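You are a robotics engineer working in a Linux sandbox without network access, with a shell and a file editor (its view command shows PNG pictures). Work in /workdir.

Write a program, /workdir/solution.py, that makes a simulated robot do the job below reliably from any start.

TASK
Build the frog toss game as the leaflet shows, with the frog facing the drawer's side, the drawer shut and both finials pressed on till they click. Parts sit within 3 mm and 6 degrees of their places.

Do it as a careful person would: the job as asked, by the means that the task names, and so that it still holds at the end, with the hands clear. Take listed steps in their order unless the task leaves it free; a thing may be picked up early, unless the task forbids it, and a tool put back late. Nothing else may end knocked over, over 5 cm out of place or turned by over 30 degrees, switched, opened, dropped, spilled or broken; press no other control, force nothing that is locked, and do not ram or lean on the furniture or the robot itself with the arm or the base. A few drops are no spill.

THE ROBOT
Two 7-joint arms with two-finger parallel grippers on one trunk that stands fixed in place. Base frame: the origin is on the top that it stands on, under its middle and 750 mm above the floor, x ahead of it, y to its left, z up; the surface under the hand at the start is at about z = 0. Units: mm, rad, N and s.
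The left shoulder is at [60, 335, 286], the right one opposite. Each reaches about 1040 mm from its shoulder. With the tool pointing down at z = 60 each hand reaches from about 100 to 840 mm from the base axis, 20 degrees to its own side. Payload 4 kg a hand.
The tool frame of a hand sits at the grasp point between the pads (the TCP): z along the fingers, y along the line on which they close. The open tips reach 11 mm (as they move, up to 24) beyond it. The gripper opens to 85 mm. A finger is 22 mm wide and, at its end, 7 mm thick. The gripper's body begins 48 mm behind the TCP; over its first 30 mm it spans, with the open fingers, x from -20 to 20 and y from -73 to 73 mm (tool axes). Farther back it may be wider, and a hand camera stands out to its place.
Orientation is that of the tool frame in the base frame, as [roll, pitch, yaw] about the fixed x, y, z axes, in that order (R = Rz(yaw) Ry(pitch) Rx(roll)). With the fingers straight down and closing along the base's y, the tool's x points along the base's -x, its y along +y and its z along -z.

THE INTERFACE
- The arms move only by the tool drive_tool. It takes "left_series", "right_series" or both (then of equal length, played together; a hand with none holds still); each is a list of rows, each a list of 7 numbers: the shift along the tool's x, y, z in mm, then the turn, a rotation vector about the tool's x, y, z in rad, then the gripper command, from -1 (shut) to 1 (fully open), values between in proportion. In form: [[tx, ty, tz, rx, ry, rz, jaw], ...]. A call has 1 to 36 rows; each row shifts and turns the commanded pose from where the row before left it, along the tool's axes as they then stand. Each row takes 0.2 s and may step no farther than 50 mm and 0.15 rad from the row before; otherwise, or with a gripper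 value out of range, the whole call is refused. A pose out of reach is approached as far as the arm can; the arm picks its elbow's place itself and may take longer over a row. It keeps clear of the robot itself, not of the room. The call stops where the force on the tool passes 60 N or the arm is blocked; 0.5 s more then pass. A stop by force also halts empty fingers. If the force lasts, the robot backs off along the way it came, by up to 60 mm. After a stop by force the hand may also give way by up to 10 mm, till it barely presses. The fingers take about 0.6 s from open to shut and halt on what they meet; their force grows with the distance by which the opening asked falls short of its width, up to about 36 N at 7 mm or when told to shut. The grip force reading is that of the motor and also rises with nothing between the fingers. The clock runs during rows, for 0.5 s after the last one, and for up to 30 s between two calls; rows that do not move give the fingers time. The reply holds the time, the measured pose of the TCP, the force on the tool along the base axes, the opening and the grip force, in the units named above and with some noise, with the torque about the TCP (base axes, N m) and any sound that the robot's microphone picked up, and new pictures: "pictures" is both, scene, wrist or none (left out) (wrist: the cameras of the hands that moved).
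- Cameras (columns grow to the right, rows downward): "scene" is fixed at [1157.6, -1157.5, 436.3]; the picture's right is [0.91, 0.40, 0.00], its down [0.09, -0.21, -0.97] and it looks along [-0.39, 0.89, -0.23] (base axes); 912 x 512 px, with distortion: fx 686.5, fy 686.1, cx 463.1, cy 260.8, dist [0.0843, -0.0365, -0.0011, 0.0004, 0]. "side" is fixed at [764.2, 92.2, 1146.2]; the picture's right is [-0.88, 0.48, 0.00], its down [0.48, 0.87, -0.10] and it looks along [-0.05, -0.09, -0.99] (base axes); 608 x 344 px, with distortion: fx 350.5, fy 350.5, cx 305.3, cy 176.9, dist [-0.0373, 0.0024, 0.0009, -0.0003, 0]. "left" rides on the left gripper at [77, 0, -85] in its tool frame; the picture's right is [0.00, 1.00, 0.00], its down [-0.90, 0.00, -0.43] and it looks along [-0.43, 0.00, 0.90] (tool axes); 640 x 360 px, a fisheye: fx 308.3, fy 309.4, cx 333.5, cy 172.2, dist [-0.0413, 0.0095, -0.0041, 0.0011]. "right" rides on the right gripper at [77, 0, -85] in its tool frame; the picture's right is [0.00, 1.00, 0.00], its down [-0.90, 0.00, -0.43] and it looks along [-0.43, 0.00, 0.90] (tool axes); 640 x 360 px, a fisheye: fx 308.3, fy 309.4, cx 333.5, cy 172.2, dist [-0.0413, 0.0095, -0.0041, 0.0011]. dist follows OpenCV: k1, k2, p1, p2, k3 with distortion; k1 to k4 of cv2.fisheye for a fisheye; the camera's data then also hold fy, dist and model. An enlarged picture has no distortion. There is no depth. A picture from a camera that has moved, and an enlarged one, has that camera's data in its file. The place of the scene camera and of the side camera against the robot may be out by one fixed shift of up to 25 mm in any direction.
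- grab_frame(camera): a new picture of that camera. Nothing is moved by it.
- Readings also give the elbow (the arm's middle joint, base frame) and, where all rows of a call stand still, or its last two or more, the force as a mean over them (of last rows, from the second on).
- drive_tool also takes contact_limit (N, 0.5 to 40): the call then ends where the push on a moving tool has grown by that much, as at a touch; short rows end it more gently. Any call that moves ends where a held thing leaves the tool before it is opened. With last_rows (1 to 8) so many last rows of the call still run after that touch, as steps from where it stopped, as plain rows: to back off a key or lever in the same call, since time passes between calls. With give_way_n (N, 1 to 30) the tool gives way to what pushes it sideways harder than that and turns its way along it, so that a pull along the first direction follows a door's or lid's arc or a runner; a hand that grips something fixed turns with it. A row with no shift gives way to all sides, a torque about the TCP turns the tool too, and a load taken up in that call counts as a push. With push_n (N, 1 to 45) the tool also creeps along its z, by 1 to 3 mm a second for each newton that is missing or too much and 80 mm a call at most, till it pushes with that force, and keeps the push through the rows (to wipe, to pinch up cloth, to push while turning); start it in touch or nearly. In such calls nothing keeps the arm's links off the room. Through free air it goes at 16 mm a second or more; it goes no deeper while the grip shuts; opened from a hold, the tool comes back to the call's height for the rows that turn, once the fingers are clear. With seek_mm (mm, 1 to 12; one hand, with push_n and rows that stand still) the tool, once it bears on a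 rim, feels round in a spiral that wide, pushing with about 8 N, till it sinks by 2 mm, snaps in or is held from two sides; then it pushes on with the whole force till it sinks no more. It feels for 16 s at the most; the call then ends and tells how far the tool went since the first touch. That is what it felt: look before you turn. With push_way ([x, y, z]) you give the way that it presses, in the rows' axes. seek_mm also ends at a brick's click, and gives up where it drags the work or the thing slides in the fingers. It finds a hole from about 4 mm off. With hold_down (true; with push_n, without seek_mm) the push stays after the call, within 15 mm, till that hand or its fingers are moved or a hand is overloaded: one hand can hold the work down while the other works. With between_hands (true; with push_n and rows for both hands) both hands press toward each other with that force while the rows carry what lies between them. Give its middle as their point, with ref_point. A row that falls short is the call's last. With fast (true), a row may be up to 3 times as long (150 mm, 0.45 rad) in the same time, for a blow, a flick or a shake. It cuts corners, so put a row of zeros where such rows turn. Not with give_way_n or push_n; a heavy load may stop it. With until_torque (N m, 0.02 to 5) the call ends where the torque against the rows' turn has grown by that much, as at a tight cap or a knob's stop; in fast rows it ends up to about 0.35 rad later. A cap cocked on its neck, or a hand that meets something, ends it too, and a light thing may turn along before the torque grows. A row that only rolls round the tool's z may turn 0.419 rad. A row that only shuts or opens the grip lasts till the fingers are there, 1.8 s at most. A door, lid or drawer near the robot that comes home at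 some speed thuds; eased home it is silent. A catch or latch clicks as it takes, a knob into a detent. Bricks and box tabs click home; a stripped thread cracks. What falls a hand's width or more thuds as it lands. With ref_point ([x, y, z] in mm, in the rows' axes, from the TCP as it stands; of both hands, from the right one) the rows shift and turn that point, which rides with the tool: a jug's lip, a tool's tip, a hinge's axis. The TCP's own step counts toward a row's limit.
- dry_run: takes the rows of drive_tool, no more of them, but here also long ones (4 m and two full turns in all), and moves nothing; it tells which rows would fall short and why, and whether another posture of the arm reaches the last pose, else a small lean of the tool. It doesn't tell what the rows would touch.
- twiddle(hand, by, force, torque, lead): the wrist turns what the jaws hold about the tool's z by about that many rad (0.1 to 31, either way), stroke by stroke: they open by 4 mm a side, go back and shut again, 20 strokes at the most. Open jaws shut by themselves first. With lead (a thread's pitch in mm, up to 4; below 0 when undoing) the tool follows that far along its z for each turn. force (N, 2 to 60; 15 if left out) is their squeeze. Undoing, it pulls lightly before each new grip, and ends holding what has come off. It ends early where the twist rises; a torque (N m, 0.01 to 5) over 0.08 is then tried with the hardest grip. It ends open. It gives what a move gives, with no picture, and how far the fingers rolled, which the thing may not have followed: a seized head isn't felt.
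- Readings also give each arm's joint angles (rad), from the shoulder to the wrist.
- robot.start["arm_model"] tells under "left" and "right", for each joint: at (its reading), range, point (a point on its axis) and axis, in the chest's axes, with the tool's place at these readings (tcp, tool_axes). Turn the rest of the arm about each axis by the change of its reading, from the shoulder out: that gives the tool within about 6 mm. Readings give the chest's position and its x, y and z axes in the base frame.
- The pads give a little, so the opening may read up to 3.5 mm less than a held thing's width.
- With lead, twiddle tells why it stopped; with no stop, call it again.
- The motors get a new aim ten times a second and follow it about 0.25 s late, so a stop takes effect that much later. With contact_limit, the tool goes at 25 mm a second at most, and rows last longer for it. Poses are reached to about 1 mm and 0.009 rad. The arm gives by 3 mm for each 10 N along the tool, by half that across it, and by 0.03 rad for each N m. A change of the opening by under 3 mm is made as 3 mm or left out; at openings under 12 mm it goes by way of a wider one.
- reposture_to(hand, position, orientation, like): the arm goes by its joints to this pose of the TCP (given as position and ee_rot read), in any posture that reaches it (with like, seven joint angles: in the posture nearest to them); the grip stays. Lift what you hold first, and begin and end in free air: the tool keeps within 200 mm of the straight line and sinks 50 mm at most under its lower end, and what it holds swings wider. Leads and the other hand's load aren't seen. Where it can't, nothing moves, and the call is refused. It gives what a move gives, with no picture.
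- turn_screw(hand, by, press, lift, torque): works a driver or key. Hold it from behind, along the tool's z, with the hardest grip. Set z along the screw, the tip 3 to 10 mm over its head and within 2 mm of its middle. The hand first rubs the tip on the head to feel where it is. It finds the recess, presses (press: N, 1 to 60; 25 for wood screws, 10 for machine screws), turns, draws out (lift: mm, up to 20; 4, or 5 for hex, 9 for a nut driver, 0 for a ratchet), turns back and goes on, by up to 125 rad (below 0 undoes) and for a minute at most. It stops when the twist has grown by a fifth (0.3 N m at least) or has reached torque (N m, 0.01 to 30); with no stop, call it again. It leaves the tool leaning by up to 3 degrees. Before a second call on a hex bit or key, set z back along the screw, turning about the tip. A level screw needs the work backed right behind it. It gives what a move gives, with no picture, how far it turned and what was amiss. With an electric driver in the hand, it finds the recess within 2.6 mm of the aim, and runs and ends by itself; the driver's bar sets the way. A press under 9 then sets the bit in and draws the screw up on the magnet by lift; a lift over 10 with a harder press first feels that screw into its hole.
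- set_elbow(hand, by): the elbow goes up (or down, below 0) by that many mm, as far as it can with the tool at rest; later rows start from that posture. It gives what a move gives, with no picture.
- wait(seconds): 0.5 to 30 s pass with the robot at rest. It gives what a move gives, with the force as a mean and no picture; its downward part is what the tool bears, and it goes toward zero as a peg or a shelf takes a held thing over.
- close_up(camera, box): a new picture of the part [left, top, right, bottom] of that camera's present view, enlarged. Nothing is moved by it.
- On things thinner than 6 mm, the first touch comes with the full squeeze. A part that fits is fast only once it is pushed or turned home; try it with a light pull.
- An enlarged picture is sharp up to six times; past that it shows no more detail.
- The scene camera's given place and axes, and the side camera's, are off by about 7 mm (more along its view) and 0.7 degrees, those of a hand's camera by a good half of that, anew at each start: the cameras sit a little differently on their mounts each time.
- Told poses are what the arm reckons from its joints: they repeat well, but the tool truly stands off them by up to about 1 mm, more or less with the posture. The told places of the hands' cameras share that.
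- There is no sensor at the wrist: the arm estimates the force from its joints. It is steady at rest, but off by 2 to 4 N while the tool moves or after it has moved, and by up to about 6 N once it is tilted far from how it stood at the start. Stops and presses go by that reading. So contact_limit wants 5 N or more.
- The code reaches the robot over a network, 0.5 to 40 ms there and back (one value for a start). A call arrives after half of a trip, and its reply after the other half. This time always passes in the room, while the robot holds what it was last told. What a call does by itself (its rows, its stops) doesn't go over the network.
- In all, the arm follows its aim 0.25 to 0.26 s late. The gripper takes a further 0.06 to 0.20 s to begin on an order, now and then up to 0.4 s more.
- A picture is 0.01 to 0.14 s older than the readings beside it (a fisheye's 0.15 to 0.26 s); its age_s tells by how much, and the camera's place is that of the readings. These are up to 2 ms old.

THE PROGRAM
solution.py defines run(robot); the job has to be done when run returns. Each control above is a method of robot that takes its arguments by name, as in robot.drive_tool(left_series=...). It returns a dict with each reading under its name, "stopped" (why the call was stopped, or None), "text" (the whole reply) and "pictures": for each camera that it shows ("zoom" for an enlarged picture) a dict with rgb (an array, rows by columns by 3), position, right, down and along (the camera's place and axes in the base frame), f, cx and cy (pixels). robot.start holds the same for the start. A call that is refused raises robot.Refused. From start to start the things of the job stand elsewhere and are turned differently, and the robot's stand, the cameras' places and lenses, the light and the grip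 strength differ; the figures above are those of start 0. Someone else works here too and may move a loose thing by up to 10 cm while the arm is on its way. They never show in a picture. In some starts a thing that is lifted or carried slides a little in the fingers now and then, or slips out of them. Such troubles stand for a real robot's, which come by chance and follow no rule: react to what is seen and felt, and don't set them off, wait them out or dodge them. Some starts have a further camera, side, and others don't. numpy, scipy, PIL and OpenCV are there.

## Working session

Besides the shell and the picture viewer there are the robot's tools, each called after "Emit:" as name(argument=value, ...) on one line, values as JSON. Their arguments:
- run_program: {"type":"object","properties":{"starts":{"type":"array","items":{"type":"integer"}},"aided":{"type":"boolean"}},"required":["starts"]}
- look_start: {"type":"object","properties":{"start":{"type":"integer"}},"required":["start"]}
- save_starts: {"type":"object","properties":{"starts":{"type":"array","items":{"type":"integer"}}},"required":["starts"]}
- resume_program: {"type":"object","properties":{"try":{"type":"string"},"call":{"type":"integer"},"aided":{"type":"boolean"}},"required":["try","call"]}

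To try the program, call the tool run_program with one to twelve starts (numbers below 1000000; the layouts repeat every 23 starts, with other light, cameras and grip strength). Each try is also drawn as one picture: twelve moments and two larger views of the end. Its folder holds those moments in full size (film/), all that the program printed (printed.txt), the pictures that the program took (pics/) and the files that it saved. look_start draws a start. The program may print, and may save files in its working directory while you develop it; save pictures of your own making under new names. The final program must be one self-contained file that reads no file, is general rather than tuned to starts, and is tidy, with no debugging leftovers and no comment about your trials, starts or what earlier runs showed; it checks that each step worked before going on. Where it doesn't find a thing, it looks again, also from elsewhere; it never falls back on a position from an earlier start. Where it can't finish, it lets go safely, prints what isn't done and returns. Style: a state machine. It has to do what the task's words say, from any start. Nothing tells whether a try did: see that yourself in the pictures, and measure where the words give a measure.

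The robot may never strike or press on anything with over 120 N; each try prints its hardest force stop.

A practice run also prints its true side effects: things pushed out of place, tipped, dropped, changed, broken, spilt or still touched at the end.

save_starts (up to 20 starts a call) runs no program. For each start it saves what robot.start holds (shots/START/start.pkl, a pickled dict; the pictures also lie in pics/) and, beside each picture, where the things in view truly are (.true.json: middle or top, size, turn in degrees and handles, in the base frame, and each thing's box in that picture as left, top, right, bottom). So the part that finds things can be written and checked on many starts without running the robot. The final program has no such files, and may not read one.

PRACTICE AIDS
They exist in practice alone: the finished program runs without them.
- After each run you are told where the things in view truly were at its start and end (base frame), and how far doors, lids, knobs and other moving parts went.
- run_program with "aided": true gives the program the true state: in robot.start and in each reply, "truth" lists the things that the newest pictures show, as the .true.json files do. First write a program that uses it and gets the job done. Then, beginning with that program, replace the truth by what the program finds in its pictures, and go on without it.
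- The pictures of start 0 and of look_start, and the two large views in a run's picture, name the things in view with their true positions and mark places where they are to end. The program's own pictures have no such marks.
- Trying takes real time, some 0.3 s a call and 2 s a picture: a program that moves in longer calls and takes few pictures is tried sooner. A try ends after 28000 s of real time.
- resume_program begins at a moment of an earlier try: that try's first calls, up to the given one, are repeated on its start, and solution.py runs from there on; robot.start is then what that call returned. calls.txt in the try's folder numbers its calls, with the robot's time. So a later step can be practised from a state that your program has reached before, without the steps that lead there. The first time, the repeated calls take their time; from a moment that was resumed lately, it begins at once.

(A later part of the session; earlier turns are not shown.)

```bash
cd /workdir && cat src/00_head.py src/10_geometry.py src/20_shapes.py
```

```text
"""Builds the frog toss game with two arms and their hand cameras."""

import functools
import itertools

import cv2
import numpy as np
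from scipy import ndimage
from scipy.spatial import ConvexHull
from scipy.spatial.transform import Rotation

GREEN, BROWN, BRASS, WOOD, RED, WHITE, BLUE, WALNUT, DARK, UNKNOWN = range(10)


# --------------------------------------------------------------------------------------
# Geometry: poses are 4 x 4 matrices, shapes are unions of convex solids
# --------------------------------------------------------------------------------------

EX, EY, EZ = np.eye(3)


def unit(v):
    v = np.asarray(v, float)
    return v / (np.linalg.norm(v, axis=-1, keepdims=True) + 1e-12)


def pose(R=None, p=(0, 0, 0)):
    T = np.eye(4)
    if R is not None:
        T[:3, :3] = R
    T[:3, 3] = p
    return T


def shift(x=0.0, y=0.0, z=0.0):
    return pose(None, (x, y, z))


def rotation(vector):
    return cv2.Rodrigues(np.asarray(vector, float))[0]


def turn(axis, degrees):
    return pose(rotation(unit(axis) * np.radians(degrees)))


def rotvec(R):
    return Rotation.from_matrix(R[:3, :3]).as_rotvec()


def inv(T):
    return pose(T[:3, :3].T, -T[:3, :3].T @ T[:3, 3])


def apply(T, points):
    return np.asarray(points, float) @ T[:3, :3].T + T[:3, 3]


def moved(T, vector):
    """The pose T, shifted along the base's axes."""
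    return pose(T[:3, :3], T[:3, 3] + vector)


def heading(T):
    return np.degrees(np.arctan2(T[1, 0], T[0, 0]))


def angle(a, b):
    return np.degrees(np.arccos(np.clip(unit(a) @ unit(b), -1, 1)))


def apart(A, B):
    """Distance in mm and angle in degrees between two poses."""
    return np.linalg.norm(A[:3, 3] - B[:3, 3]), np.degrees(np.linalg.norm(rotvec(A[:3, :3].T @ B[:3, :3])))


def between(A, B, share):
    R = A[:3, :3] @ rotation(rotvec(A[:3, :3].T @ B[:3, :3]) * share)
    return pose(R, A[:3, 3] + (B[:3, 3] - A[:3, 3]) * share)


def aligning(a, b):
    """The smallest rotation that takes direction a to direction b."""
    axis = np.cross(unit(a), unit(b))
    if np.linalg.norm(axis) < 1e-6:
        axis = np.cross(a, EX if abs(unit(a)[0]) < 0.9 else EY)
    return turn(axis, angle(a, b))


class Solid:
    """The convex hull of some points, painted in one colour."""

    def __init__(self, points, colour, smooth=False):
        self.points, self.colour = np.asarray(points, float), colour
        hull = ConvexHull(self.points)
        alike = np.abs(hull.equations[:, None] - hull.equations[None]).max(-1) < 1e-5
        first, face = np.unique(alike.argmax(1), return_inverse=True)
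        self.normals, self.offsets = hull.equations[first, :3], -hull.equations[first, 3]
        edges = [(*np.delete(corners, k), face[i], face[j])
                 for i, corners in enumerate(hull.simplices)
                 for k, j in enumerate(hull.neighbors[i]) if i < j and face[i] != face[j]]
        self.edges = np.array(edges)
        bend = (self.normals[self.edges[:, 2]] * self.normals[self.edges[:, 3]]).sum(1)
        self.sharp = bend < (0.55 if smooth else 0.85)
        self.low, self.high = self.points.min(0), self.points.max(0)
        self.middle = (self.low + self.high) / 2
        self.radius = np.linalg.norm(self.points - self.middle, axis=1).max()


def corners(x, y, z):
    """Corners of a box; a single number stands for the range from minus to plus that number."""
    spans = [(-s, s) if np.isscalar(s) else s for s in (x, y, z)]
    return np.array(list(itertools.product(*spans)), float)


def box(x, y, z, colour, at=np.eye(4)):
    return Solid(apply(at, corners(x, y, z)), colour)


def peg(x, y, bottom, top, chamfer, colour, at=np.eye(4)):
    """A box that tapers at its lower end."""
    inset, rise = chamfer
    tip = corners(x - inset, y - inset, (bottom, bottom))[::2]
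    return Solid(apply(at, np.vstack([corners(x, y, (bottom + rise, top)), tip])), colour)


def lathe(profile, colour, at=np.eye(4), sides=24):
    """A solid of revolution about z; the profile lists (radius, height)."""
    a = np.arange(sides) * 2 * np.pi / sides
    rings = [np.c_[r * np.cos(a), r * np.sin(a), np.full(sides, z)] for r, z in profile]
    return Solid(apply(at, np.vstack(rings)), colour, smooth=True)


def ellipsoid(radii, colour, at=np.eye(4), count=70):
    k = np.arange(count) + 0.5
    z, a = 1 - 2 * k / count, k * np.pi * (3 - 5 ** 0.5)
    sphere = np.c_[np.sqrt(1 - z * z) * np.cos(a), np.sqrt(1 - z * z) * np.sin(a), z]
    return Solid(apply(at, sphere * radii * (1 + 2 / count)), colour, smooth=True)


class Shape:
    """A union of solids, with points along its edges for matching it to pictures."""

    def __init__(self, solids, spacing=1.2):
        self.solids = solids
        self.vertices = np.vstack([s.points for s in solids])
        self.low, self.high = self.vertices.min(0), self.vertices.max(0)
        self.middle = (self.low + self.high) / 2
        self.radius = np.linalg.norm(self.vertices - self.middle, axis=1).max()
        self.middles = np.array([s.middle for s in solids])
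        self.radii = np.array([s.radius for s in solids])
        starts = np.cumsum([0] + [len(s.points) for s in solids])
        ends = np.vstack([s.edges[:, :2] + k for s, k in zip(solids, starts)])
        faces = np.vstack([s.normals[s.edges[:, 2:]] for s in solids])
        sharp = np.concatenate([s.sharp for s in solids])
        length = np.linalg.norm(self.vertices[ends[:, 1]] - self.vertices[ends[:, 0]], axis=1)
        count = np.maximum(np.rint(length / spacing), np.where(sharp & (length > 5), 3, 1)).astype(int)
        edge = np.repeat(np.arange(len(ends)), count)
        self.share = np.concatenate([(np.arange(n) + 0.5) / n for n in count])[:, None]
        self.ends, self.faces, self.sharp = ends[edge], faces[edge], sharp[edge]
        a, b = self.vertices[self.ends[:, 0]], self.vertices[self.ends[:, 1]]
        self.marks, self.tangents = a + (b - a) * self.share, unit(b - a)

    def clearance(self, points, reach=25.0):
        """Distance of points from the shape (a lower bound, negative inside), up to reach."""
        result = np.full(len(points), float(reach))
        low, high = points.min(0) - reach, points.max(0) + reach
        for s in self.solids:
            if (s.low > high).any() or (s.high < low).any():
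                continue
            near = np.flatnonzero(((points > s.low - reach) & (points < s.high + reach)).all(1))
            if len(near):
                result[near] = np.minimum(result[near], (points[near] @ s.normals.T - s.offsets).max(1))
        return result

    def grid(self, spacing, margin=0.0):
        axes = [np.linspace(a - margin, b + margin, max(2, int((b - a + 2 * margin) / spacing) + 1))
                for a, b in zip(self.low, self.high)]
        return np.stack(np.meshgrid(*axes, indexing="ij"), -1).reshape(-1, 3)


class Body:
    """A shape at a pose."""

    def __init__(self, shape, T, name=""):
        self.shape, self.T, self.name = shape, T, name
        self.rests = []     # the ways up in which it has been put down

    @property
    def middle(self):
        return apply(self.T, self.shape.middle)

    @property
    def vertices(self):
        return apply(self.T, self.shape.vertices)


def cast(origin, rays, bodies):
    """First hits of unit rays: distance, body number (-1 for none), colour and surface normal."""
    count = len(rays)
    distance, which = np.full(count, 1e5), np.full(count, -1)
    colour, normal = np.full(count, UNKNOWN), np.zeros((count, 3))
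    for number, body in enumerate(bodies):
        shape, R = body.shape, body.T[:3, :3]
        to = body.middle - origin
        index = np.flatnonzero(to @ to - np.maximum(rays @ to, 0) ** 2 < shape.radius ** 2)
        if not len(index):
            continue
        start, local = (origin - body.T[:3, 3]) @ R, rays[index] @ R
        to = shape.middles - start
        passes = (to * to).sum(1)[:, None] - np.maximum(to @ local.T, 0) ** 2 < shape.radii[:, None] ** 2
        for k in np.flatnonzero(passes.any(1)):
            solid, near = shape.solids[k], np.flatnonzero(passes[k])
            slope = local[near] @ solid.normals.T
            slope[slope == 0] = 1e-12
            t = (solid.offsets - solid.normals @ start) / slope
            entering = np.where(slope < 0, t, -np.inf)
            face = entering.argmax(1)
            enter = entering[np.arange(len(near)), face]
            hit = (enter > 0) & (enter < np.where(slope > 0, t, np.inf).min(1)) & (enter < distance[index[near]])
            rays_hit = index[near[hit]]
            distance[rays_hit], which[rays_hit], colour[rays_hit] = enter[hit], number, solid.colour
            normal[rays_hit] = solid.normals[face[hit]] @ R.T
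    return distance, which, colour, normal


# --------------------------------------------------------------------------------------
# The kit. In the cabinet's frame the drawer's side is -y; a part's z points up when it is built in.
# --------------------------------------------------------------------------------------

DECK = 69.0           # height of the cabinet's top
SILL = 10.0           # height of the floor that the drawer runs on
TRAY = 8.0            # thickness of the two trays
SIDES = (-1, 1)


def span(side, a, b):
    return sorted((side * a, side * b))


def mouth(x, y, half_x, half_y, z):
    """The dark patch that a square hole makes in a top face."""
    return box(half_x, half_y, (z - 0.3, z + 0.02), DARK, shift(x, y))


def cabinet_shape():
    solids = [box(130, 95, (53, DECK), BLUE), box(130, 95, (3, SILL), WALNUT), box(130, (85, 95), (3, 53), WALNUT),
              mouth(0, 36, 12.4, 8.4, DECK), mouth(0, -40, 13.4, 14.4, DECK)]
    for s in SIDES:
        solids += [box(span(s, 101, 130), 95, (3, 53), WALNUT), box(span(s, 15, 20), (-48, -32), (DECK, 85.5), BRASS)]
        solids += [lathe([(12.5, DECK - 0.3), (12.5, DECK + 0.02)], DARK, shift(s * x, y), 20)
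                   for x, y in ((64, -36), (68, 36))]
        for t in SIDES:
            solids += [mouth(116 * s, 81 * t, 6.4, 6.4, DECK), mouth(64 * s + 21 * t, -36, 3.4, 4.4, DECK),
                       box(span(s, 15, 20), span(t, 3.1, 8), (85, 96), BRASS, shift(0, -40))]
    return Shape(solids, 2.0)


def drawer_shape():
    """Origin: at the bottom of the front panel's inner face."""
    back = np.vstack([corners(100, (146, 148), (0, 40)), corners(97, (152, 152), (1.5, 38))[[0, 1, 4, 5]]])
    knob = shift(0, -8, 22) @ turn(EX, 90)
    solids = [box(105, (-8, 0), (0, 44), RED), box(100, (0, 148), (0, 4), WOOD), Solid(back, WOOD),
              lathe([(4.5, 0), (4.5, 13)], BRASS, knob, 12),
              lathe([(8.5, 12), (9.7, 13.5), (9.7, 21.5), (8, 23)], BRASS, knob, 16)]
    for s in SIDES:
        solids += [box(span(s, 95.3, 100), (0, 146), (0, 40), WOOD), box(span(s, 31.2, 35), (0, 146), (0, 35), WOOD)]
    return Shape(solids, 2.5)


def frog_shape():
    """Origin: at the middle of the plate's underside; the frog faces -y."""
    solids = [box(23, 26, (0, 3), BRASS), peg(12, 8, -10, 0, (1.5, 2.5), BRASS)]
    for radii, y, z, pitch, colour in (((17.8, 22.6, 14.8), 3.1, 18.3, -25, BRASS), ((16.8, 17.3, 4.6), -14.5, 24.4, 8, BRASS),
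                                       ((16.7, 17.5, 5.8), -11.1, 37.2, -38, BRASS), ((11.2, 8.7, 7), -14, 30.5, 0, DARK)):
        solids.append(ellipsoid(radii, colour, shift(0, y, z) @ turn(EX, pitch), 90))
    for radii, x, y, z in (((6.9, 13, 9), 16.1, 9.6, 10), ((3.8, 4.2, 9), 14.1, -14, 12.2),
                           ((5.6, 7, 1.9), 15, -18, 4.4), ((4.5, 4.5, 4.5), 10.2, -8, 43.1)):
        solids += [ellipsoid(radii, BRASS, shift(s * x, y, z), 40) for s in SIDES]
    return Shape(solids, 1.5)


def wheel_shape():
    """Origin: at the middle of the axle, which runs along x."""
    axle = lathe([(1.5, -26), (2.5, -25), (2.5, 25), (1.5, 26)], DARK, turn(EY, 90), 12)
    return Shape([axle, box(13.5, 16, 1.3, BRASS), box(13.5, 1.3, 16, BRASS)], 1.0)


def bridge_shape():
    """Origin: midway between the soles of its legs."""
    solids = []
    for k in range(8):
        ring = [(r * np.cos(a), 12 + r * np.sin(a)) for r in (18.4, 25.5) for a in (k * np.pi / 8, (k + 1) * np.pi / 8)]
        solids.append(Solid([(x, y, z) for x, z in ring for y in (-6, 6)], BRASS))
    for s in SIDES:
        solids += [box(span(s, 18.4, 25.5), 6, (0, 12), BRASS), peg(3, 4, -9, 0, (0.8, 1.5), BRASS, shift(21 * s))]
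    return Shape(solids, 1.0)


def post_shape(height, pin):
    """Origin: at the middle of its shoulder; its grooves open toward +x and +y."""
    z = (0, height)
    solids = [box((-11, 5), (-11, 5), z, RED), box(11, (-11, -3.5), z, RED), box((-11, -3.5), 11, z, RED),
              box((3.5, 11), (3.5, 11), z, RED), peg(6, 6, -15, 0, (1.4, 2.5), WOOD)]
    if pin:
        solids.append(lathe([(3, height), (3, height + 7), (2, height + 8)], WOOD, sides=14))
    return Shape(solids, 1.2)


def board_shape(length, height, other_height):
    """Origin: at the middle of its lower edge; its height at the -x end comes first."""
    half = length / 2
    outline = ((-half, 3), (half, 3), (-half, height), (half, other_height))
    points = [(x, y, z) for x, z in outline for y in (-3, 3)]
    return Shape([Solid(np.vstack([points, corners(half - 1.5, 1.5, (0, 0))[::2]]), WHITE)], 2.0)


def finial_shape():
    """Origin: at the mouth of its bore."""
    return Shape([lathe([(10.6, 0), (10.6, 8), (9.6, 9)], BRASS), lathe([(3.2, -0.02), (3.2, 0.3)], DARK, sides=12),
                  lathe([(10.4, 8), (12, 13), (11.1, 18), (7.5, 22), (3.5, 24)], BRASS)], 1.0)


def brass_tray_shape():
    """Origin: on the table under the paddle wheel's cradle."""
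    solids = [box((-160, 100), (-115, 205), (0, TRAY), BROWN), box(17.8, 14.5, (TRAY, 20.5), WOOD, shift(50, -65))]
    solids += [lathe([(2.6, TRAY), (2.6, 14), (1.6, 15)], WOOD, shift(x), 10) for x in (-80, -135)]
    for x in (-14, -56, -94, -136):
        solids += [box(8.9, 9.9, (TRAY, 20), WOOD, shift(x, -65)), mouth(x, -65, 3.8, 4.8, 20)]
    for s in SIDES:
        solids.append(box(span(s, 14.8, 24.5), 9.4, (TRAY, 27.8), WOOD))
        solids += [box(span(s, 14.8, 24.5), span(t, 3.2, 9.4), (27, 31.5), WOOD) for t in SIDES]
    return Shape(solids, 2.0)


def wood_tray_shape():
    """Origin: on the table under the third of the posts' sockets."""
    solids = [box((-225, 95), (-35, 220), (0, TRAY), BROWN)]
    for x in (-125, -65, 0, 65):
        solids += [box(11.9, 11.9, (TRAY, 25), WOOD, shift(x)), mouth(x, 0, 6.8, 6.8, 25)]
    for k, x in enumerate((10, 10, -25, -25)):
        solids += [box(50, span(s, 3.5, 10.4), (TRAY, 19), WOOD, shift(x, 69 + 42 * k)) for s in SIDES]
    return Shape(solids, 2.0)


def leaflet_shape():
    """Origin: at the middle of its front edge; it leans back toward +y."""
    sheet = [(x, y + k, z) for x in (-210.5, 210.5) for y, z in ((0, 3.5), (150, 266)) for k in (0, 3)]
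    prop = [(x, y, z) for x in (-120, 120) for y, z in ((4, 3), (152, 264), (190, 3))]
    return Shape([box(210.5, (0, 193), (0, 3.5), WHITE), Solid(sheet, UNKNOWN), Solid(prop, WHITE)], 5.0)


SHAPES = {"cabinet": cabinet_shape(), "drawer": drawer_shape(), "frog": frog_shape(), "wheel": wheel_shape(),
          "bridge": bridge_shape(), "tall post": post_shape(110, True), "short post": post_shape(45, False),
          "back board": board_shape(221, 106, 106), "front rail": board_shape(221, 30, 30),
          "side fence": board_shape(151, 100, 40), "finial": finial_shape(),
          "brass tray": brass_tray_shape(), "wood tray": wood_tray_shape(), "leaflet": leaflet_shape()}

# The parts, the largest of each colour first: colour, number, and the turns that leave the shape as it is
NO_TURN, HALF_TURN = [np.eye(4)], [np.eye(4), turn(EZ, 180)]
KINDS = {"drawer": (WOOD, 1, NO_TURN), "back board": (WHITE, 1, NO_TURN), "side fence": (WHITE, 2, NO_TURN),
         "front rail": (WHITE, 1, HALF_TURN), "tall post": (RED, 2, NO_TURN), "short post": (RED, 2, NO_TURN),
         "frog": (BRASS, 1, NO_TURN),
         "wheel": (BRASS, 1, [A @ turn(EX, a) for A in HALF_TURN for a in (0, 90, 180, 270)]),
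         "bridge": (BRASS, 2, HALF_TURN), "finial": (BRASS, 2, [turn(EZ, a) for a in range(0, 360, 15)])}

# What the trays' holders are made for, in the trays' frames
HOLDERS = {"brass tray": [("wheel", shift(0, 0, 30.3) @ turn(EX, 15)), ("frog", shift(50, -65, 20.5))]
           + [("bridge", shift(x, -65, 20)) for x in (-35, -115)] + [("finial", shift(x, 0, TRAY)) for x in (-80, -135)],
           "wood tray": [("tall post", shift(x, 0, 25) @ turn(EZ, 90)) for x in (0, 65)]
           + [("short post", shift(x, 0, 25) @ turn(EZ, 90)) for x in (-125, -65)]
           + [("side fence", shift(10, y, TRAY)) for y in (69, 111)]
           + [("front rail", shift(-25, 153, TRAY)), ("back board", shift(-25, 195, TRAY) @ turn(EZ, 180))]}
SMALL_PARTS = ("short post", "frog", "bridge", "finial")

# How far a part may move once it is built in (mm, degrees), where that is more than a little
PLAY = {"wheel": ((0.8, 0.3, 0.3), (20, 0.4, 0.4)), "drawer": ((0.5, 3, 0.3), 0.4), "finial": ((0.4, 0.4, 1), (1, 1, 0.01)),
        "tall post": (0.3, (0.3, 0.3, 2)), "short post": (0.3, (0.3, 0.3, 2))}


class Step:
    """One part's place on the cabinet (or on the part of an earlier step), how deep it goes in, and which way."""

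    def __init__(self, name, place, depth, way=-EZ, base=None):
        self.name, self.place, self.depth, self.way, self.base = name, place, depth, way, base
        self.part, self.done, self.clicked, self.setbacks, self.regrasps = None, False, False, 0, 0

    def takes(self, part, goal):
        """Whether the part is at its goal, but for the push that a drawer or a finial still needs."""
        offset = apply(inv(goal), part.T[:3, 3])
        outward = -offset @ self.way
        offset += self.way * np.clip(outward, *{"drawer": (-60, 25), "finial": (0, 5)}.get(self.name, (0, 0)))
        if KINDS[self.name][0] == WHITE:     # the grooves hide a board's ends, and hold it lengthwise
            offset[0] -= np.clip(offset[0], -5, 5)
        degrees = misfit(self.name, part.T, goal)[1]
        if self.name in ("wheel", "finial"):
            axis = 0 if self.name == "wheel" else 2
            degrees = min(angle(part.T[:3, axis], s * goal[:3, axis]) for s in (SIDES if axis == 0 else (1,)))
        return np.linalg.norm(offset) < 2.6 and degrees < (9 if self.name == "finial" else 5)


def leaflet_steps():
    steps = [Step("drawer", shift(0, -95, SILL), 152, EY), Step("frog", shift(0, 36, DECK), 10),
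             Step("wheel", shift(0, -40, 88), 11)]
    steps += [Step("bridge", shift(64 * s, -36, DECK), 9) for s in SIDES]
    steps += [Step(name, shift(x, y, DECK) @ turn(EZ, degrees), 15) for name, x, y, degrees in (
        ("tall post", -116, 81, -90), ("tall post", 116, 81, 180), ("short post", -116, -81, 0), ("short post", 116, -81, 90))]
    steps += [Step("back board", shift(0, 81, DECK), 110), Step("front rail", shift(0, -81, DECK), 45)]
    steps += [Step("side fence", shift(116 * s, 0, DECK) @ turn(EZ, -90), 110) for s in SIDES]
    return steps + [Step("finial", shift(z=110), 8, base=step) for step in steps if step.name == "tall post"]


def leading_corners(name):
    """Points just outside the end of a part that goes in first."""
    shape = SHAPES[name]
    if name == "drawer":
        return corners(100, (152, 152), (10, 40))
    lowest = shape.vertices[shape.vertices[:, 2] < shape.low[2] + 3]
    return corners(*np.abs(lowest[:, :2]).max(0), (shape.low[2], shape.low[2] + 10))
```

```bash
cd /workdir && cat src/40_robot.py src/50_space.py
```

```text
# --------------------------------------------------------------------------------------
# The robot
# --------------------------------------------------------------------------------------

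UPPER_ARM, FOREARM, HAND = 420.8, 314.4, 309.5
DOWN = pose(np.diag([-1.0, 1.0, -1.0]))
OPEN = 85.0
ROW_MM, ROW_DEGREES = 48.0, 8.3


def finger_tip(width):
    """How far the finger tips reach beyond the tool's centre at this opening."""
    return np.sqrt(57.5 ** 2 - (width / 2 - 5.5) ** 2) - 33


class Gripper:
    """The hand's shape at one opening, with fine and coarse sets of spheres that cover it."""

    def __init__(self, width):
        inner, tip, knuckle = width / 2, finger_tip(width), -66 - 23 * width / OPEN

        def link(side, half_x, *joints):
            return Solid(np.vstack([corners(half_x, span(side, y - r, y + r), (z - r, z + r))
                                    for y, z, r in joints]), DARK)

        pads, links = [], []
        for s in SIDES:
            pads += [box(11, span(s, inner, inner + 7), (tip - 37.5, tip), DARK),
                     box(7.5, span(s, inner + 7, inner + 13.5), (tip - 42, tip - 6.5), DARK)]
            follower, coupler = (inner + 7.5, tip - 43.5, 5), (inner + 25.5, tip - 50, 5.5)
            links += [link(s, 14, follower, coupler), link(s, 14, coupler, (61, knuckle, 6)),
                      link(s, 14, (61, knuckle, 6), (30, -88, 6)), link(s, 19.5, follower, (13.2, -81, 5))]
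        body = [Solid(np.vstack([corners(16, 20, (-52, -48)), corners(20, 43, (-101, -84))]), DARK),
                box((-56, -30), 13, (-122, -84), DARK), lathe([(38, -145), (38, -101)], DARK, sides=10),
                box((-46, 70), 46, (-162, -144), DARK), lathe([(48, -HAND - 45), (48, -162)], WHITE, sides=10)]
        camera = [box((64, 100), 14, (-116, -82), DARK), box((30, 80), 14, (-144, -105), DARK)]
        self.shape, self.seen_from_own_camera = Shape(pads + links + body + camera, 1e3), Shape(pads + links, 1e3)
        self.fine = np.vstack([cover(pads, 4, 0), cover(links, 7, 2), cover(body[:4] + camera, 14, 5), wrist_spheres()])
        self.coarse = np.vstack([cover(pads + links, 24, 0), cover(body[:4] + camera, 30, 3), wrist_spheres()])


def cover(solids, spacing, radius):
    """Spheres (x, y, z, radius) along the edges of some solids."""
    points = [np.linspace(s.points[a], s.points[b], int(np.linalg.norm(s.points[a] - s.points[b]) / spacing) + 2)
              for s in solids for a, b in s.edges[:, :2]]
    points = np.vstack(points)
    points = points[np.unique(np.rint(points / (0.6 * spacing)), axis=0, return_index=True)[1]]
    return spheres_at(points, radius)


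def wrist_spheres():
    return np.array([(0, 0, z, 56.0) for z in (-195, -235, -275, -HAND)])


@functools.lru_cache(maxsize=None)
def gripper(width):
    return Gripper(width)


def posture(side, T, swivel=15.0):
    """For tool poses (..., 4, 4): joint angles with the elbow up, the elbow's place, and the
    margin in rad that the joints have left."""
    R, shoulder = T[..., :3, :3], np.array([60, 330 * side, 286])
    line = T[..., :3, 3] - HAND * R[..., 2] - shoulder
    reach, ahead = np.linalg.norm(line, axis=-1), unit(line)
    up = unit(EZ - ahead * ahead[..., 2:])
    bulge = np.cos(np.radians(swivel)) * up + side * np.sin(np.radians(swivel)) * np.cross(up, ahead)
    foot = np.minimum((UPPER_ARM ** 2 - FOREARM ** 2 + reach ** 2) / (2 * reach), UPPER_ARM)[..., None]
    upper = foot * ahead + np.sqrt(UPPER_ARM ** 2 - foot ** 2) * bulge
    fore, hinge = unit(line - upper), np.cross(bulge, ahead)
    wrist = np.stack([np.cross(hinge, fore), hinge, fore], -2) @ (R * [-1, -1, 1])
    level = unit(np.cross(EZ, upper))
    q = np.stack([-side * np.arctan2(upper[..., 1], upper[..., 0]), np.arccos(upper[..., 2] / UPPER_ARM),
                  side * np.arctan2((np.cross(level, hinge) * unit(upper)).sum(-1), (level * hinge).sum(-1)),
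                  np.arccos(np.clip((unit(upper) * fore).sum(-1), -1, 1)),
                  side * np.arctan2(wrist[..., 1, 2], wrist[..., 0, 2]), np.arccos(np.clip(wrist[..., 2, 2], -1, 1)),
                  side * np.arctan2(wrist[..., 2, 1], -wrist[..., 2, 0])], -1)
    margin = np.min([(722 - reach) / 100, 2.45 - q[..., 3], 2.4 - np.abs(q[..., 4]), q[..., 5] - 0.2,
                     1.98 - q[..., 5], 2.9 - np.abs(q[..., 6]), (upper[..., 2] - 20) / 100], axis=0)
    return q, shoulder + upper, margin


def sweep(A, B, shares, whole_turns=0):
    """Tool poses on the straight way from A to B; the tool may roll the long way round."""
    lean = aligning(A[:3, 2], B[:3, 2])
    left = (lean @ A)[:3, :3].T @ B[:3, :3]
    roll = np.arctan2(left[1, 0], left[0, 0]) + 2 * np.pi * whole_turns
    shares = np.asarray(shares, float)[:, None]
    poses = np.tile(np.eye(4), (len(shares), 1, 1))
    poses[:, :3, :3] = (Rotation.from_rotvec(shares * rotvec(lean)).as_matrix() @ A[:3, :3]
                        @ Rotation.from_rotvec(shares * roll * EZ).as_matrix())
    poses[:, :3, 3] = A[:3, 3] + shares * (B[:3, 3] - A[:3, 3])
    return poses


class Leg:
    """A straight stretch of the tool's way."""

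    def __init__(self, A, B, whole_turns=0):
        self.A, self.B, self.whole_turns = A, B, whole_turns
        self.mm = np.linalg.norm(B[:3, 3] - A[:3, 3])
        steps = self.at(np.linspace(0, 1, 9))
        self.degrees = 8 * max(apart(steps[k], steps[k + 1])[1] for k in (0, 4, 7))
        self.rows = max(self.mm / ROW_MM, self.degrees / ROW_DEGREES)

    def at(self, shares):
        return sweep(self.A, self.B, shares, self.whole_turns)

    def samples(self, mm, degrees):
        return self.at(np.linspace(0, 1, int(max(self.mm / mm, self.degrees / degrees)) + 2))

    def steps(self, speed=1.0):
        """The poses at the ends of its rows, slow at both ends."""
        for count in itertools.count(1):
            k = np.arange(count)
            pace = np.minimum(1, np.minimum(k + 0.8, count - k - 0.4) / 1.7)
            if pace.sum() * speed >= self.rows:
                return list(self.at(np.cumsum(pace) / pace.sum()))


class Arm:
    """One arm: what it was told, what it reads, its camera, and what it holds."""

    def __init__(self, robot, name, side):
        self.robot, self.name, self.side = robot, name, side
        self.read(robot.start)
        self.aim, self.opening = self.T, OPEN
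        picture = robot.start["pictures"][name]
        self.lens, self.camera = Lens(picture), inv(self.T) @ told_pose(picture)
        self.mount = Joint(np.eye(4), 4.0, 0.5)
        self.load = self.grip = self.held_width = self.stopped = None
        self.clicked = False

    def read(self, reply):
        reading = lambda key: np.array(reply[f"{self.name}_{key}"], float)
        self.T = pose(Rotation.from_euler("xyz", reading("ee_rot")).as_matrix(), reading("position"))
        self.joints, self.elbow = reading("joint angles"), reading("elbow")
        self.force, self.width = reading("ft_force"), float(reading("gripper_width"))

    @property
    def gripper(self):
        return gripper(int(round(np.clip(self.width, 0, OPEN))))

    @property
    def eye(self):
        """The camera's pose in the tool's frame."""
        return self.camera @ self.mount.T

    def rows(self, poses):
        jaw, rows = float(np.clip(2 * self.opening / OPEN - 1, -1, 1)), []
        for A, B in zip([self.aim] + poses, poses):
            step = inv(A) @ B
            rows.append([*map(float, step[:3, 3]), *map(float, rotvec(step)), jaw])
        return rows

    def arrived(self, reply, poses):
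        """Takes in the reply to rows that were to lead through these poses."""
        self.read(reply)
        mm, degrees = apart(poses[-1], self.T)
        lost = reply["stopped"] or mm > 12 or degrees > 4
        self.aim = self.T if lost else poses[-1]
        if self.load:
            self.load.T = self.T @ self.grip
        return not lost

    def follow(self, poses, **options):
        """Leads the tool through the poses; tells whether it got to the end."""
        for k in range(0, len(poses), 36):
            some = poses[k:k + 36]
            reply = self.robot.drive_tool(**{f"{self.name}_series": self.rows(some)}, **options)
            self.clicked |= "snap" in reply["text"] or "click" in reply["text"]
            self.stopped = reply["stopped"]
            if not self.arrived(reply, some):
                return False
        return True

    def can_follow(self, legs):
        """Asks the robot whether its joints allow this way."""
        poses = [T for leg in legs for T in leg.steps()]
        if not poses:
            return True
        reply = self.robot.dry_run(**{f"{self.name}_series": self.rows(poses[::-(len(poses) // 36 + 1)][::-1])})
        if "short" in reply["text"]: log("dry", reply["text"][:130])  # dev
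        return "short" not in reply["text"]

    def straight(self, goal, speed=1.0, rest=0, **options):
        return self.follow(Leg(self.aim, goal).steps(speed) + [goal] * rest, **options)

    def creep(self, goal, row_mm, limit, rest=0):
        """Goes straight to the goal in short rows, but stops where it meets a push of this many N."""
        return self.follow(list(Leg(self.aim, goal).samples(row_mm, row_mm / 2)[1:]) + [goal] * rest, contact_limit=limit)

    def press(self, force):
        """Pushes straight down with this many N for two seconds."""
        self.follow([self.aim] * 10, push_n=force, push_way=list(map(float, -self.T[2, :3])))
        self.aim = self.T

    def resettle(self):
        """At rest in free air: lets what the arm reads correct the reckoning of what it was told."""
        mm, degrees = apart(self.aim, self.T)
        log("resettle", self.name, (self.T - self.aim)[:3, 3], round(degrees, 2), "q", self.joints, "elbow", (self.elbow - posture(self.side, self.T)[1]).round())  # dev
        self.aim = between(self.aim, self.T, 0.8 if mm > 1.2 or degrees > 0.5 else 0.2)

    def reposture(self):
        """Keeps the tool where it is, and takes the posture with the elbow up."""
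        self.read(self.robot.reposture_to(hand=self.name, position=list(self.T[:3, 3]), like=list(posture(self.side, self.T)[0]),
                                          orientation=list(Rotation.from_matrix(self.T[:3, :3]).as_euler("xyz"))))
        self.aim = self.T

    def set_opening(self, width):
        self.opening = width
        return self.follow([self.aim])

    def view(self, picture, wobble=None, others=()):
        """A view from this hand's camera; the wobble stands for what the arm doesn't know of its pose."""
        tool = self.T
        wobble = wobble or Joint(np.eye(4), 0.5, 0.06)
        view = View(picture, [tool, wobble, self.camera, self.mount],
                    [Body(self.gripper.seen_from_own_camera, tool)] + [Body(a.gripper.shape, a.T) for a in others])
        view.arm, view.tool, view.wobble = self, tool, wobble
        return view

    def zoom(self, point, size):
        """An enlarged picture of about this many mm round a point, or None if that is out of view."""
        local = apply(inv(self.T @ self.eye), point)
        middle = self.lens.project(local)
        half = np.clip(self.lens.f[0] * np.arctan(size / 2 / np.linalg.norm(local)), 53, self.lens.size[1] / 2 - 1)
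        rim = np.array([66, 0])     # the fisheye's corners can't be enlarged
        if not self.lens.inside(middle, rim - half / 2):
            return None
        middle = np.clip(middle, rim + half, self.lens.size - rim - half)
        frame = [int(round(v)) for v in (*(middle - half), *(middle + half))]
        picture = self.robot.close_up(camera=self.name, box=frame)["pictures"]["zoom"]
        if picture["f"] < 250: log("WIDE zoom", frame, picture["f"])  # dev
        return picture


# --------------------------------------------------------------------------------------
# Free space: clear ways for a hand, and places from which its camera sees a thing
# --------------------------------------------------------------------------------------

def spheres_at(points, radius=0.0):
    return np.c_[points, np.full(len(points), float(radius))]


def spread(poses, spheres):
    """The spheres (x, y, z, radius) of a frame at each of its poses, in one list."""
    poses = np.asarray(poses).reshape(-1, 4, 4)
    centres = np.einsum("kij,nj->kni", poses[:, :3, :3], spheres[:, :3]) + poses[:, None, :3, 3]
    return np.c_[centres.reshape(-1, 3), np.tile(spheres[:, 3], len(poses))]


def gaps(spheres, bodies, enough, table=True):
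    """How far each sphere is from the bodies and the table, up to enough."""
    centres, radii = spheres[:, :3], spheres[:, 3]
    result = np.minimum(centres[:, 2] - radii, enough) if table else np.full(len(spheres), float(enough))
    for body in bodies:
        local, shape = apply(inv(body.T), centres), body.shape
        near = np.flatnonzero(np.maximum(shape.low - local, local - shape.high).max(1) < radii + enough)
        if len(near):
            distance = shape.clearance(local[near], radii[near].max() + enough)
            result[near] = np.minimum(result[near], distance - radii[near])
    return result


def limb_spheres(elbow, T):
    wrist = T[..., :3, 3] - HAND * T[..., :3, 2]
    return spheres_at(np.linspace(wrist, elbow, 6).reshape(-1, 3), 60)


class Space:
    """What one arm has to keep clear of: the table, the things on it and the other arm."""

    def __init__(self, arm, other, bodies):
        self.arm = arm
        self.bodies = [b for b in bodies if b is not arm.load]
        self.other_hand = [Body(other.gripper.shape, other.T)] + ([other.load] if other.load else [])
        self.other_limb = limb_spheres(other.elbow, other.T)
        self.spheres = arm.gripper.coarse
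        if arm.load:
            self.spheres = np.vstack([self.spheres, spread(arm.grip, cover(arm.load.shape.solids, 14, 0))])

    def clear(self, poses, margins):
        """Whether the hand and its load keep these margins at these poses, and the arm can take them."""
        poses = np.asarray(poses).reshape(-1, 4, 4)
        joints, elbows, slack = posture(self.arm.side, poses)
        if slack.min() < -0.12 or (len(poses) > 1 and np.abs(np.diff(joints[:, 4:], axis=0)).max() > 1.0):
            return False
        spheres, limb = spread(poses, self.spheres), limb_spheres(elbows, poses)
        wanted = np.repeat(np.broadcast_to(margins, len(poses)), len(self.spheres))
        if (gaps(spheres, self.bodies, wanted.max() + 1) < wanted).any():
            return False
        large = np.vstack([spheres[spheres[:, 3] > 30], limb])
        between_limbs = np.linalg.norm(large[:, None, :3] - self.other_limb[None, :, :3], axis=-1)
        return (between_limbs.min() > 150 and gaps(limb, self.bodies, 21).min() > 20
                and gaps(np.vstack([spheres, limb]), self.other_hand, 31, table=False).min() > 30)

    def raised(self, T, height):
        """The pose at another height, drawn toward the shoulder as far as its reach demands."""
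        T = moved(T, (height - T[2, 3]) * EZ)
        line = T[:3, 3] - HAND * T[:3, 2] - (60, 330 * self.arm.side, 286)
        level = np.hypot(line[0], line[1])
        limit = np.sqrt(max(705 ** 2 - line[2] ** 2, 1)) - 0.5 * max(line[2] - 330, 0)
        return moved(T, -max(level - limit, 0) * unit(line * [1, 1, 0]))

    def leg(self, A, B):
        """The straight leg from A to B that keeps the wrist within its range."""
        roll = posture(self.arm.side, np.array([A, B]))[0][:, 6]
        short = Leg(A, B)
        steps = posture(self.arm.side, short.samples(60, 30))[0][:, 6]
        wraps = round((np.unwrap(steps)[-1] - roll[1]) / (2 * np.pi))
        return Leg(A, B, -self.arm.side * wraps) if wraps else short

    def route(self, goal):
        """The legs of a clear way to the goal, or None."""
        start = self.arm.aim
        level = max(start[2, 3], goal[2, 3])
        ways = [[]]
        for height in level + np.array([0, 45, 90, 140, 200, 260]):
            if height < 430:
                up, over = self.raised(start, height), self.raised(goal, height)
                ways += [[over], [up], [up, over]]
        home = moved(turn(EZ, 120 * self.arm.side) @ DOWN, (470, 300 * self.arm.side, 360))
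        ways.append([self.raised(start, max(level, 330)), home, self.raised(goal, max(level, 330))])
        for stops in ways:
            stops = [start] + stops + [goal]
            legs = [self.leg(A, B) for A, B in zip(stops, stops[1:]) if max(apart(A, B)) > 0.01]
            if all(self.leg_is_clear(leg, start, goal) for leg in legs) and self.arm.can_follow(legs):
                return legs
        return None

    def leg_is_clear(self, leg, start, goal):
        poses = leg.samples(22, 9)
        from_end = np.min([np.linalg.norm(poses[:, :3, 3] - T[:3, 3], axis=1)
                           + 60 * np.linalg.norm(poses[:, :3, :3] - T[:3, :3], axis=(1, 2)) for T in (start, goal)], axis=0)
        return self.clear(poses, np.clip(0.3 * from_end - 3, -3, 22))

    def vantages(self, point, distances, elevations, near=None):
        """Tool poses whose camera looks at the point, with their lines of sight and the seconds it takes to get there."""
        arm, near = self.arm, self.arm.aim if near is None else near
        azimuth, elevation, distance, yaw = (g.ravel() for g in np.meshgrid(
            np.radians(np.arange(0, 360, 20)), np.radians(elevations), distances, np.arange(0, 360, 24)))
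        sight = -np.c_[np.cos(azimuth) * np.cos(elevation), np.sin(azimuth) * np.cos(elevation), np.sin(elevation)]
        level = Rotation.from_euler("z", yaw + heading(near), degrees=True).as_matrix() @ DOWN[:3, :3]
        local = np.einsum("kji,kj->ki", level, sight)
        forward = np.clip(np.arctan2(-local[:, 0], local[:, 2]), *np.radians([8, 21]))
        aside = np.clip(np.arcsin(local[:, 1]), *np.radians([-32, 32]))
        usable = np.c_[-np.sin(forward) * np.cos(aside), np.sin(aside), np.cos(forward) * np.cos(aside)]
        axis = np.cross(usable, local)
        lean = np.arcsin(np.linalg.norm(axis, axis=1))
        poses = np.tile(np.eye(4), (len(sight), 1, 1))
        poses[:, :3, :3] = level @ Rotation.from_rotvec(unit(axis) * lean[:, None]).as_matrix()
        poses[:, :3, 3] = point - sight * distance[:, None] - poses[:, :3, :3] @ arm.camera[:3, 3]
        joints, _, slack = posture(arm.side, poses)
        roll = np.abs(joints[:, 6] - posture(arm.side, near)[0][6]) + np.linalg.norm(poses[:, :3, 2] - near[:3, 2], axis=1) / 2
        seconds = np.maximum(np.linalg.norm(poses[:, :3, 3] - near[:3, 3], axis=1) / 230, roll / 0.7)
        keep = (slack > 0.05) & (lean < np.radians(48)) & ((usable * local).sum(1) > 0)
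        return poses[keep], sight[keep], (seconds + lean)[keep]

    def seen_share(self, T, points, hidden_by):
        """The share of the points that the camera sees with the tool at T."""
        origin = (T @ self.arm.camera)[:3, 3]
        distance = cast(origin, unit(points - origin), hidden_by + self.other_hand)[0]
        return np.mean(distance > np.linalg.norm(points - origin, axis=1) - 3)
```

```bash
cd /workdir && cat src/60_grasps.py
```

```text
# --------------------------------------------------------------------------------------
# Grasps, and plans that take a part to its place or to a better rest on the table
# --------------------------------------------------------------------------------------

STANDOFF = 70.0       # the hand comes in straight from this far
MOST_LEAN = 72.0      # degrees between the fingers and straight down


def pinches(name):
    """Where the fingers may take a part: point, line of closing, width, how far the tips may reach
    past the point, and a cost."""
    if name == "drawer":
        return [((0, y, 24), EX, 70, (10,), cost) for y, cost in ((28, 0), (40, 1))]
    if name == "frog":
        return [((0, -12, 30), EX, 34, (9, 5), 0), ((0, 9, 9), EX, 46, (7.5, 3), 0.6), ((0, 0, -5), EX, 24, (3, 6), 4),
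                ((0, 0, -5), EY, 16, (3, 6), 4)] + [((15 * s, 0, 1.5), EY, 52, (4, 10), 3) for s in SIDES]
    if name == "wheel":
        return [(turn(EX, a)[:3, 2] * 10, turn(EX, a)[:3, 1], 3, (5,), 0) for a in (0, 90, 180, 270)]
    if name == "bridge":
        found = [((0, y, 7), EX, 51, (6, 3.5), 1.5 + abs(y) / 5) for y in (0, -3, 3)]
        for degrees in (0, -45, 45, -90, 90):
            outward = turn(EY, degrees)[:3, 2]
            found += [(22 * outward + 12 * EZ, EY, 12, (12, 7), abs(degrees) / 55), (22 * outward + 12 * EZ, outward, 7, (3.5, 1), 5)]
        return found
    if name == "finial":
        return [((0, 0, 13.5), turn(EZ, a)[:3, 0], 24, (8, 5.5), 0) for a in range(0, 180, 15)]
    if "post" in name:
        heights = ((98, 0), (78, 1), (55, 2)) if name == "tall post" else ((33, 0), (23, 0.5), (9, 2))
        return [((0, 0, z), axis, 22, (16, 10, 5.5, 1, -3), cost) for axis in (EX, EY) for z, cost in heights]
    top = (lambda x: 70 - 0.397 * x) if name == "side fence" else (lambda x: SHAPES[name].high[2])
    return [((x, 0, top(x) - 8), EY, 6, (12, 7), abs(x) / 40) for x in (0, -30, 30, -62, 62, -80, 80)
            if abs(x) < SHAPES[name].high[0] - 25]


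class Grasps:
    """All the grasps of one kind of part: tool poses in the part's frame, widths, pinched points and costs."""

    def __init__(self, name):
        self.shape, rows = SHAPES[name], []
        for point, axis, width, bites, cost in pinches(name):
            first = -EZ if abs(axis[2]) < 0.01 else unit(np.cross(axis, EX if abs(axis[0]) < 0.5 else EY))
            for degrees, sign, (k, bite), aside in itertools.product(range(0, 360, 10), SIDES, enumerate(bites), (0, -4, 4)):
                z, y = turn(axis, degrees)[:3, :3] @ first, sign * axis
                x = np.cross(y, z)
                tool = pose(np.c_[x, y, z], point - z * (finger_tip(width) - bite) + x * aside)
                rows.append((tool, width, point, cost + 0.5 * k + abs(aside) / 6))
        self.tools, self.widths, self.points, self.costs = (np.array(column) for column in zip(*rows))
        self.fits = functools.lru_cache(maxsize=None)(self.fits)

    def fits(self, k):
        """Whether the open hand gets there without touching the part."""
        spheres = spread(backed(self.tools[k], (0, 8, 16, 30)), gripper(self.widths[k] + 8).fine)
        return gaps(spheres, [Body(self.shape, np.eye(4))], 3, table=False).min() > 1.8


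grasps_of = functools.lru_cache(maxsize=None)(Grasps)


def backed(T, distances):
    return np.array([T @ shift(z=-d) for d in distances])


def awkwardness(side, tools, widths):
    """A cost for each tool pose; infinite where the arm can't take it or the hand would meet the table."""
    cost, (x, y, z, height) = np.full(len(tools), np.inf), tools[:, 2].T
    lean = np.degrees(np.arccos(np.clip(-z, -1, 1)))
    tips = height + z * finger_tip(widths) - 11 * np.abs(x) - (widths / 2 + 11) * np.abs(y)
    near = np.flatnonzero((lean < MOST_LEAN) & (tips > 1) & (height + 100 * x - 82 * z > 3))
    joints, _, slack = posture(side, tools[near])
    slack = np.minimum(slack, posture(side, tools[near] @ shift(z=-STANDOFF))[2])
    cost[near] = np.where(slack > 0.03, (lean[near] / 28) ** 2 + 2 * np.maximum(np.abs(joints[:, 6]) - 1.8, 0)
                          + 5 * np.maximum(0.3 - slack, 0) + np.maximum(-side * tools[near, 1, 3] - 120, 0) / 40, np.inf)
    return cost


def room(side, tool, width, bodies, came_from=None):
    """How the hand fits at a pose and on its way in: the opening to use, and a cost that is infinite if it doesn't."""
    poses = backed(tool, np.r_[7:40:8, 50, STANDOFF])
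    if came_from is not None:
        poses = np.concatenate([poses, [moved(tool, came_from * share) for share in np.linspace(0.1, 1, 8)]])
    if gaps(limb_spheres(posture(side, tool)[1], tool), bodies, 21).min() > 20:
        for extra, margin, cost in ((16, 3.5, 0), (9, 2.5, 0.8), (8, 1.0, 2)):
            opening = int(np.clip(width + extra, 14, OPEN))
            hands = np.vstack([gripper(opening).fine, gripper(width).fine[::3]])
            if all(gaps(spread(some, hands), bodies, margin + 1).min() > margin for some in (tool, poses)):
                return opening, cost
    return None, np.inf


class Plan:
    """A part, the arm and grasp that take it, and the pose that it is to get."""

    def __init__(self, arm, part, tool, width, point, opening, target, release, final):
        self.arm, self.part, self.tool, self.width, self.point = arm, part, tool, width, point
        self.opening, self.target, self.release, self.final = opening, target, release, final
        self.symmetry = np.eye(4)     # the turn of the part against its place that doesn't show


def as_gripped(part):
    """The part's pose once the fingers have shut on it: the wheel spins till a paddle stands up."""
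    if part.name != "wheel":
        return part.T
    spin = (np.degrees(np.arctan2(part.T[2, 1], part.T[2, 2])) + 45) % 90 - 45
    return part.T @ turn(EX, -np.clip(spin, -20, 20))


def best_plan(arms, parts, targets, bodies, came_from, final, barred=()):
    """The cheapest way to take one of the parts to one of the targets (pose, cost), or None."""
    options = []
    for arm, part in itertools.product(arms, parts):
        grasps = grasps_of(part.name)
        taking = grasps.costs + awkwardness(arm.side, as_gripped(part) @ grasps.tools, grasps.widths)
        for side, T in barred:
            near = np.linalg.norm((as_gripped(part) @ grasps.tools - T)[:, :3] * [60, 60, 60, 1], axis=(1, 2)) < 25
            taking += 2.0 * near * (side == arm.side)
        usable = np.flatnonzero(np.isfinite(taking))
        for target, extra in targets:
            costs = taking[usable] + extra + 1.2 * awkwardness(arm.side, target @ grasps.tools[usable], grasps.widths[usable])
            options += [(costs[i], arm, part, usable[i], target) for i in np.flatnonzero(np.isfinite(costs))]
    options.sort(key=lambda option: option[0])

    @functools.lru_cache(maxsize=None)
    def room_to_take(arm, part, k):
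        grasps, others = grasps_of(part.name), [b for b in bodies if b is not part]
        return room(arm.side, as_gripped(part) @ grasps.tools[k], grasps.widths[k], others, 40 * EZ) if grasps.fits(k) else (0, np.inf)

    best, least, tried = None, np.inf, 0
    for cost, arm, part, k, target in options:
        if cost >= least or tried > 400:
            break
        opening, taking = room_to_take(arm, part, k)
        if cost + taking < least:
            grasps, others, tried = grasps_of(part.name), [b for b in bodies if b is not part], tried + 1
            release, placing = room(arm.side, target @ grasps.tools[k], grasps.widths[k], others, came_from)
            if cost + taking + placing < least:
                least = cost + taking + placing
                best = Plan(arm, part, grasps.tools[k], grasps.widths[k], grasps.points[k], opening, target, release, final)
    log("plan", best and (best.arm.name, best.part.name, best.point, best.width, best.opening, best.release, "lean", round(angle((best.part.T @ best.tool)[:3, 2], -EZ)), round(angle((best.target @ best.tool)[:3, 2], -EZ))), round(least, 2), len(options), tried)  # dev
    return best


# For each kind, the directions in its own frame that point up when it rests on the table, and a cost
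RESTS = {"frog": [((0, 0.41, 0.91), 0), ((0, -0.41, 0.91), 0), ((0.57, 0, 0.82), 1), ((-0.57, 0, 0.82), 1),
                  ((0, 0.96, 0.26), 6), ((0.98, 0.04, -0.19), 8), ((-0.98, 0.04, -0.19), 8)],
         "bridge": [(EZ, 0), (EY, 9), (-EY, 9)],
         "finial": [(EZ, 0)] + [(turn(EZ, a)[:3, :3] @ (0.99, 0, 0.11), 6) for a in range(0, 360, 30)],
         "short post": [(EZ, 0)] + [(s * axis, 6) for axis in (EX, EY) for s in SIDES],
         "tall post": [(s * axis, 0) for axis in (EX, EY) for s in SIDES]}


def resting(name, up, spot, degrees):
    """The pose of a part that rests at a spot of the table."""
    shape, T = SHAPES[name], turn(EZ, degrees) @ aligning(up, EZ)
    middle = apply(T, shape.middle)
    return moved(T, (spot[0] - middle[0], spot[1] - middle[1], -apply(T, shape.vertices)[:, 2].min()))


def free_spots(table, bodies, near, count):
    """Spots of bare table within reach, those with much room and near a given point first."""
    spots = lattice((280, -620, 5), (760, 621, 6), 20.0).reshape(-1, 3)
    spots = spots[within(table, spots, 60)]
    free = np.min([gaps(spheres_at(spots + z * EZ), bodies, 130, table=False) + z / 2 for z in (0, 30, 60)], axis=0)
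    from_base = np.hypot(spots[:, 0] - 60, np.abs(spots[:, 1]) - 330)
    cost = np.linalg.norm(spots - near, axis=1) / 8 - free + np.maximum(np.abs(from_base - 480) - 70, 0) / 2
    chosen = []
    for k in np.argsort(cost):
        if free[k] > 45 and len(chosen) < count and all(np.linalg.norm(spots[k] - spot) > 120 for spot in chosen):
            chosen.append(spots[k])
    return chosen


def rest_targets(arms, part, spots, goals):
    """Poses in which to put a part down, each with a cost for taking it on from there to a goal."""
    grasps, targets = grasps_of(part.name), []
    goals = goals or [resting(part.name, RESTS[part.name][0][0], (500, 0), degrees) for degrees in (0, 90, 180, 270)]
    placing = [grasps.costs + np.min([awkwardness(arm.side, goal @ grasps.tools, grasps.widths) for goal in goals], axis=0)
               for arm in arms]
    best = [np.argsort(costs + np.arange(len(costs)) % 7)[:min(np.isfinite(costs).sum(), 2500)] for costs in placing]
    for (up, cost), (k, spot), degrees in itertools.product(RESTS.get(part.name, ()), enumerate(spots), range(0, 360, 45)):
        T = resting(part.name, up, spot, degrees)
        onward = min((costs[some] + awkwardness(arm.side, T @ grasps.tools[some], grasps.widths[some])).min(initial=25)
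                     for arm, costs, some in zip(arms, placing, best))
        cost += k + onward + 6 * sum(angle(up, before) < 10 for before in part.rests)
        targets += [(T, cost)] + [(moved(T, 4.5 * EZ), cost + 3)] * (part.name == "finial" and up[2] < 0.5)
    return targets


CABINET_GRASP = shift(0, 1, 79.5) @ DOWN     # through the frog's and the wheel's holes


def cabinet_places(cabinet, table, bodies, cost_of_moving):
    """Places with room for building and for the drawer's way in, the best first, each with the things in the way."""
    grid = lattice((380, -200, -180), (640, 201, 180), 10.0).reshape(-1, 3)
    grid = np.vstack([(*cabinet.T[:2, 3], heading(cabinet.T)), grid])
    c, s = np.cos(np.radians(grid[:, 2])), np.sin(np.radians(grid[:, 2]))
    swing = np.abs((grid[:, 2] - heading(cabinet.T) + 180) % 360 - 180)
    cost = (np.linalg.norm(grid[:, :2] - cabinet.T[:2, 3], axis=1) / 10 + swing / 12 + np.abs(grid[:, 1]) / 10
            + np.maximum(np.abs(grid[:, 0] - 470) - 40, 0) / 4)
    cost[1:] += cost_of_moving
    for x, y in corners(130, 95, 0)[::2, :2]:
        cost[~within(table, grid[:, :2] + np.c_[c * x - s * y, s * x + c * y], 15)] = np.inf
    in_the_way = {}
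    for body in bodies:
        marks = apply(body.T, cover(body.shape.solids, 16, 0)[:, :3])
        marks = marks[np.unique(np.c_[np.rint(marks[:, :2] / 8), marks[:, 2] > TRAY + 1.5], axis=0, return_index=True)[1]]
        marks, live = marks[marks[:, 2] < 150], np.flatnonzero(np.isfinite(cost))
        offset = (marks[None, :, :2] - grid[live, None, :2]).astype(np.float32)
        x = np.abs(offset[..., 0] * c[live, None] + offset[..., 1] * s[live, None])
        y = offset[..., 1] * c[live, None] - offset[..., 0] * s[live, None]
        gap = np.maximum(x - 130, np.abs(y) - 95)
        lane = np.maximum(x - 105, np.abs(y + 190) - 95)[:, marks[:, 2] > TRAY + 1.5].min(1, initial=99)
        near = np.minimum(gap.min(1), 99 if body.name == "drawer" else lane)
        cost[live] += np.maximum(30 - near, 0) / 5 + np.maximum(70 - gap[:, marks[:, 2] > 100].min(1, initial=99), 0) / 8
        in_the_way[body] = set(live[near < 10])
        cost[live[near < 10]] += 60 if body.name in SMALL_PARTS else np.inf
    return [(shift(*grid[k, :2]) @ turn(EZ, grid[k, 2]), [b for b in bodies if k in in_the_way[b]])
            for k in np.argsort(cost)[:300] if np.isfinite(cost[k])]


def cabinet_plan(arms, cabinet, place, bodies):
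    """A plan to shift the cabinet, and the poses that it passes, as low as its way allows; or None."""
    outline, start = cover(cabinet.shape.solids[:3], 10, 0), cabinet.T
    tools = [(arm, CABINET_GRASP @ flip) for arm in arms for flip in HALF_TURN]
    vias = [place[:3, 3], start[:3, 3]] + list(lattice((440, -80, 0), (660, 81, 1), 70.0).reshape(-1, 3))
    for height, via in itertools.product((16, 42, 68, 160), [None] + vias):
        stops = [start, place] if via is None else [start, pose(start[:3, :3], via), pose(place[:3, :3], via), place]
        stops = [moved(T, (height - T[2, 3]) * EZ) for T in stops]
        way = np.concatenate([Leg(A, B).samples(10, 4) for A, B in zip(stops, stops[1:])])
        reach = min(gaps(spread(T, outline), bodies, 9, table=False).min() for T in (stops[0], stops[-1]))
        if reach > 2 and all(gaps(spread(some, outline), bodies, 9, table=False).min() > min(6, reach - 0.5)
                             for some in (way[::5], way)):
            costs = [awkwardness(arm.side, way @ tool, 53).max() for arm, tool in tools]
            if np.isfinite(min(costs)):
                arm, tool = tools[int(np.argmin(costs))]
                return Plan(arm, cabinet, tool, 53, np.array([0, 1, 62.0]), 57, place, 57, False), stops
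    return None
```

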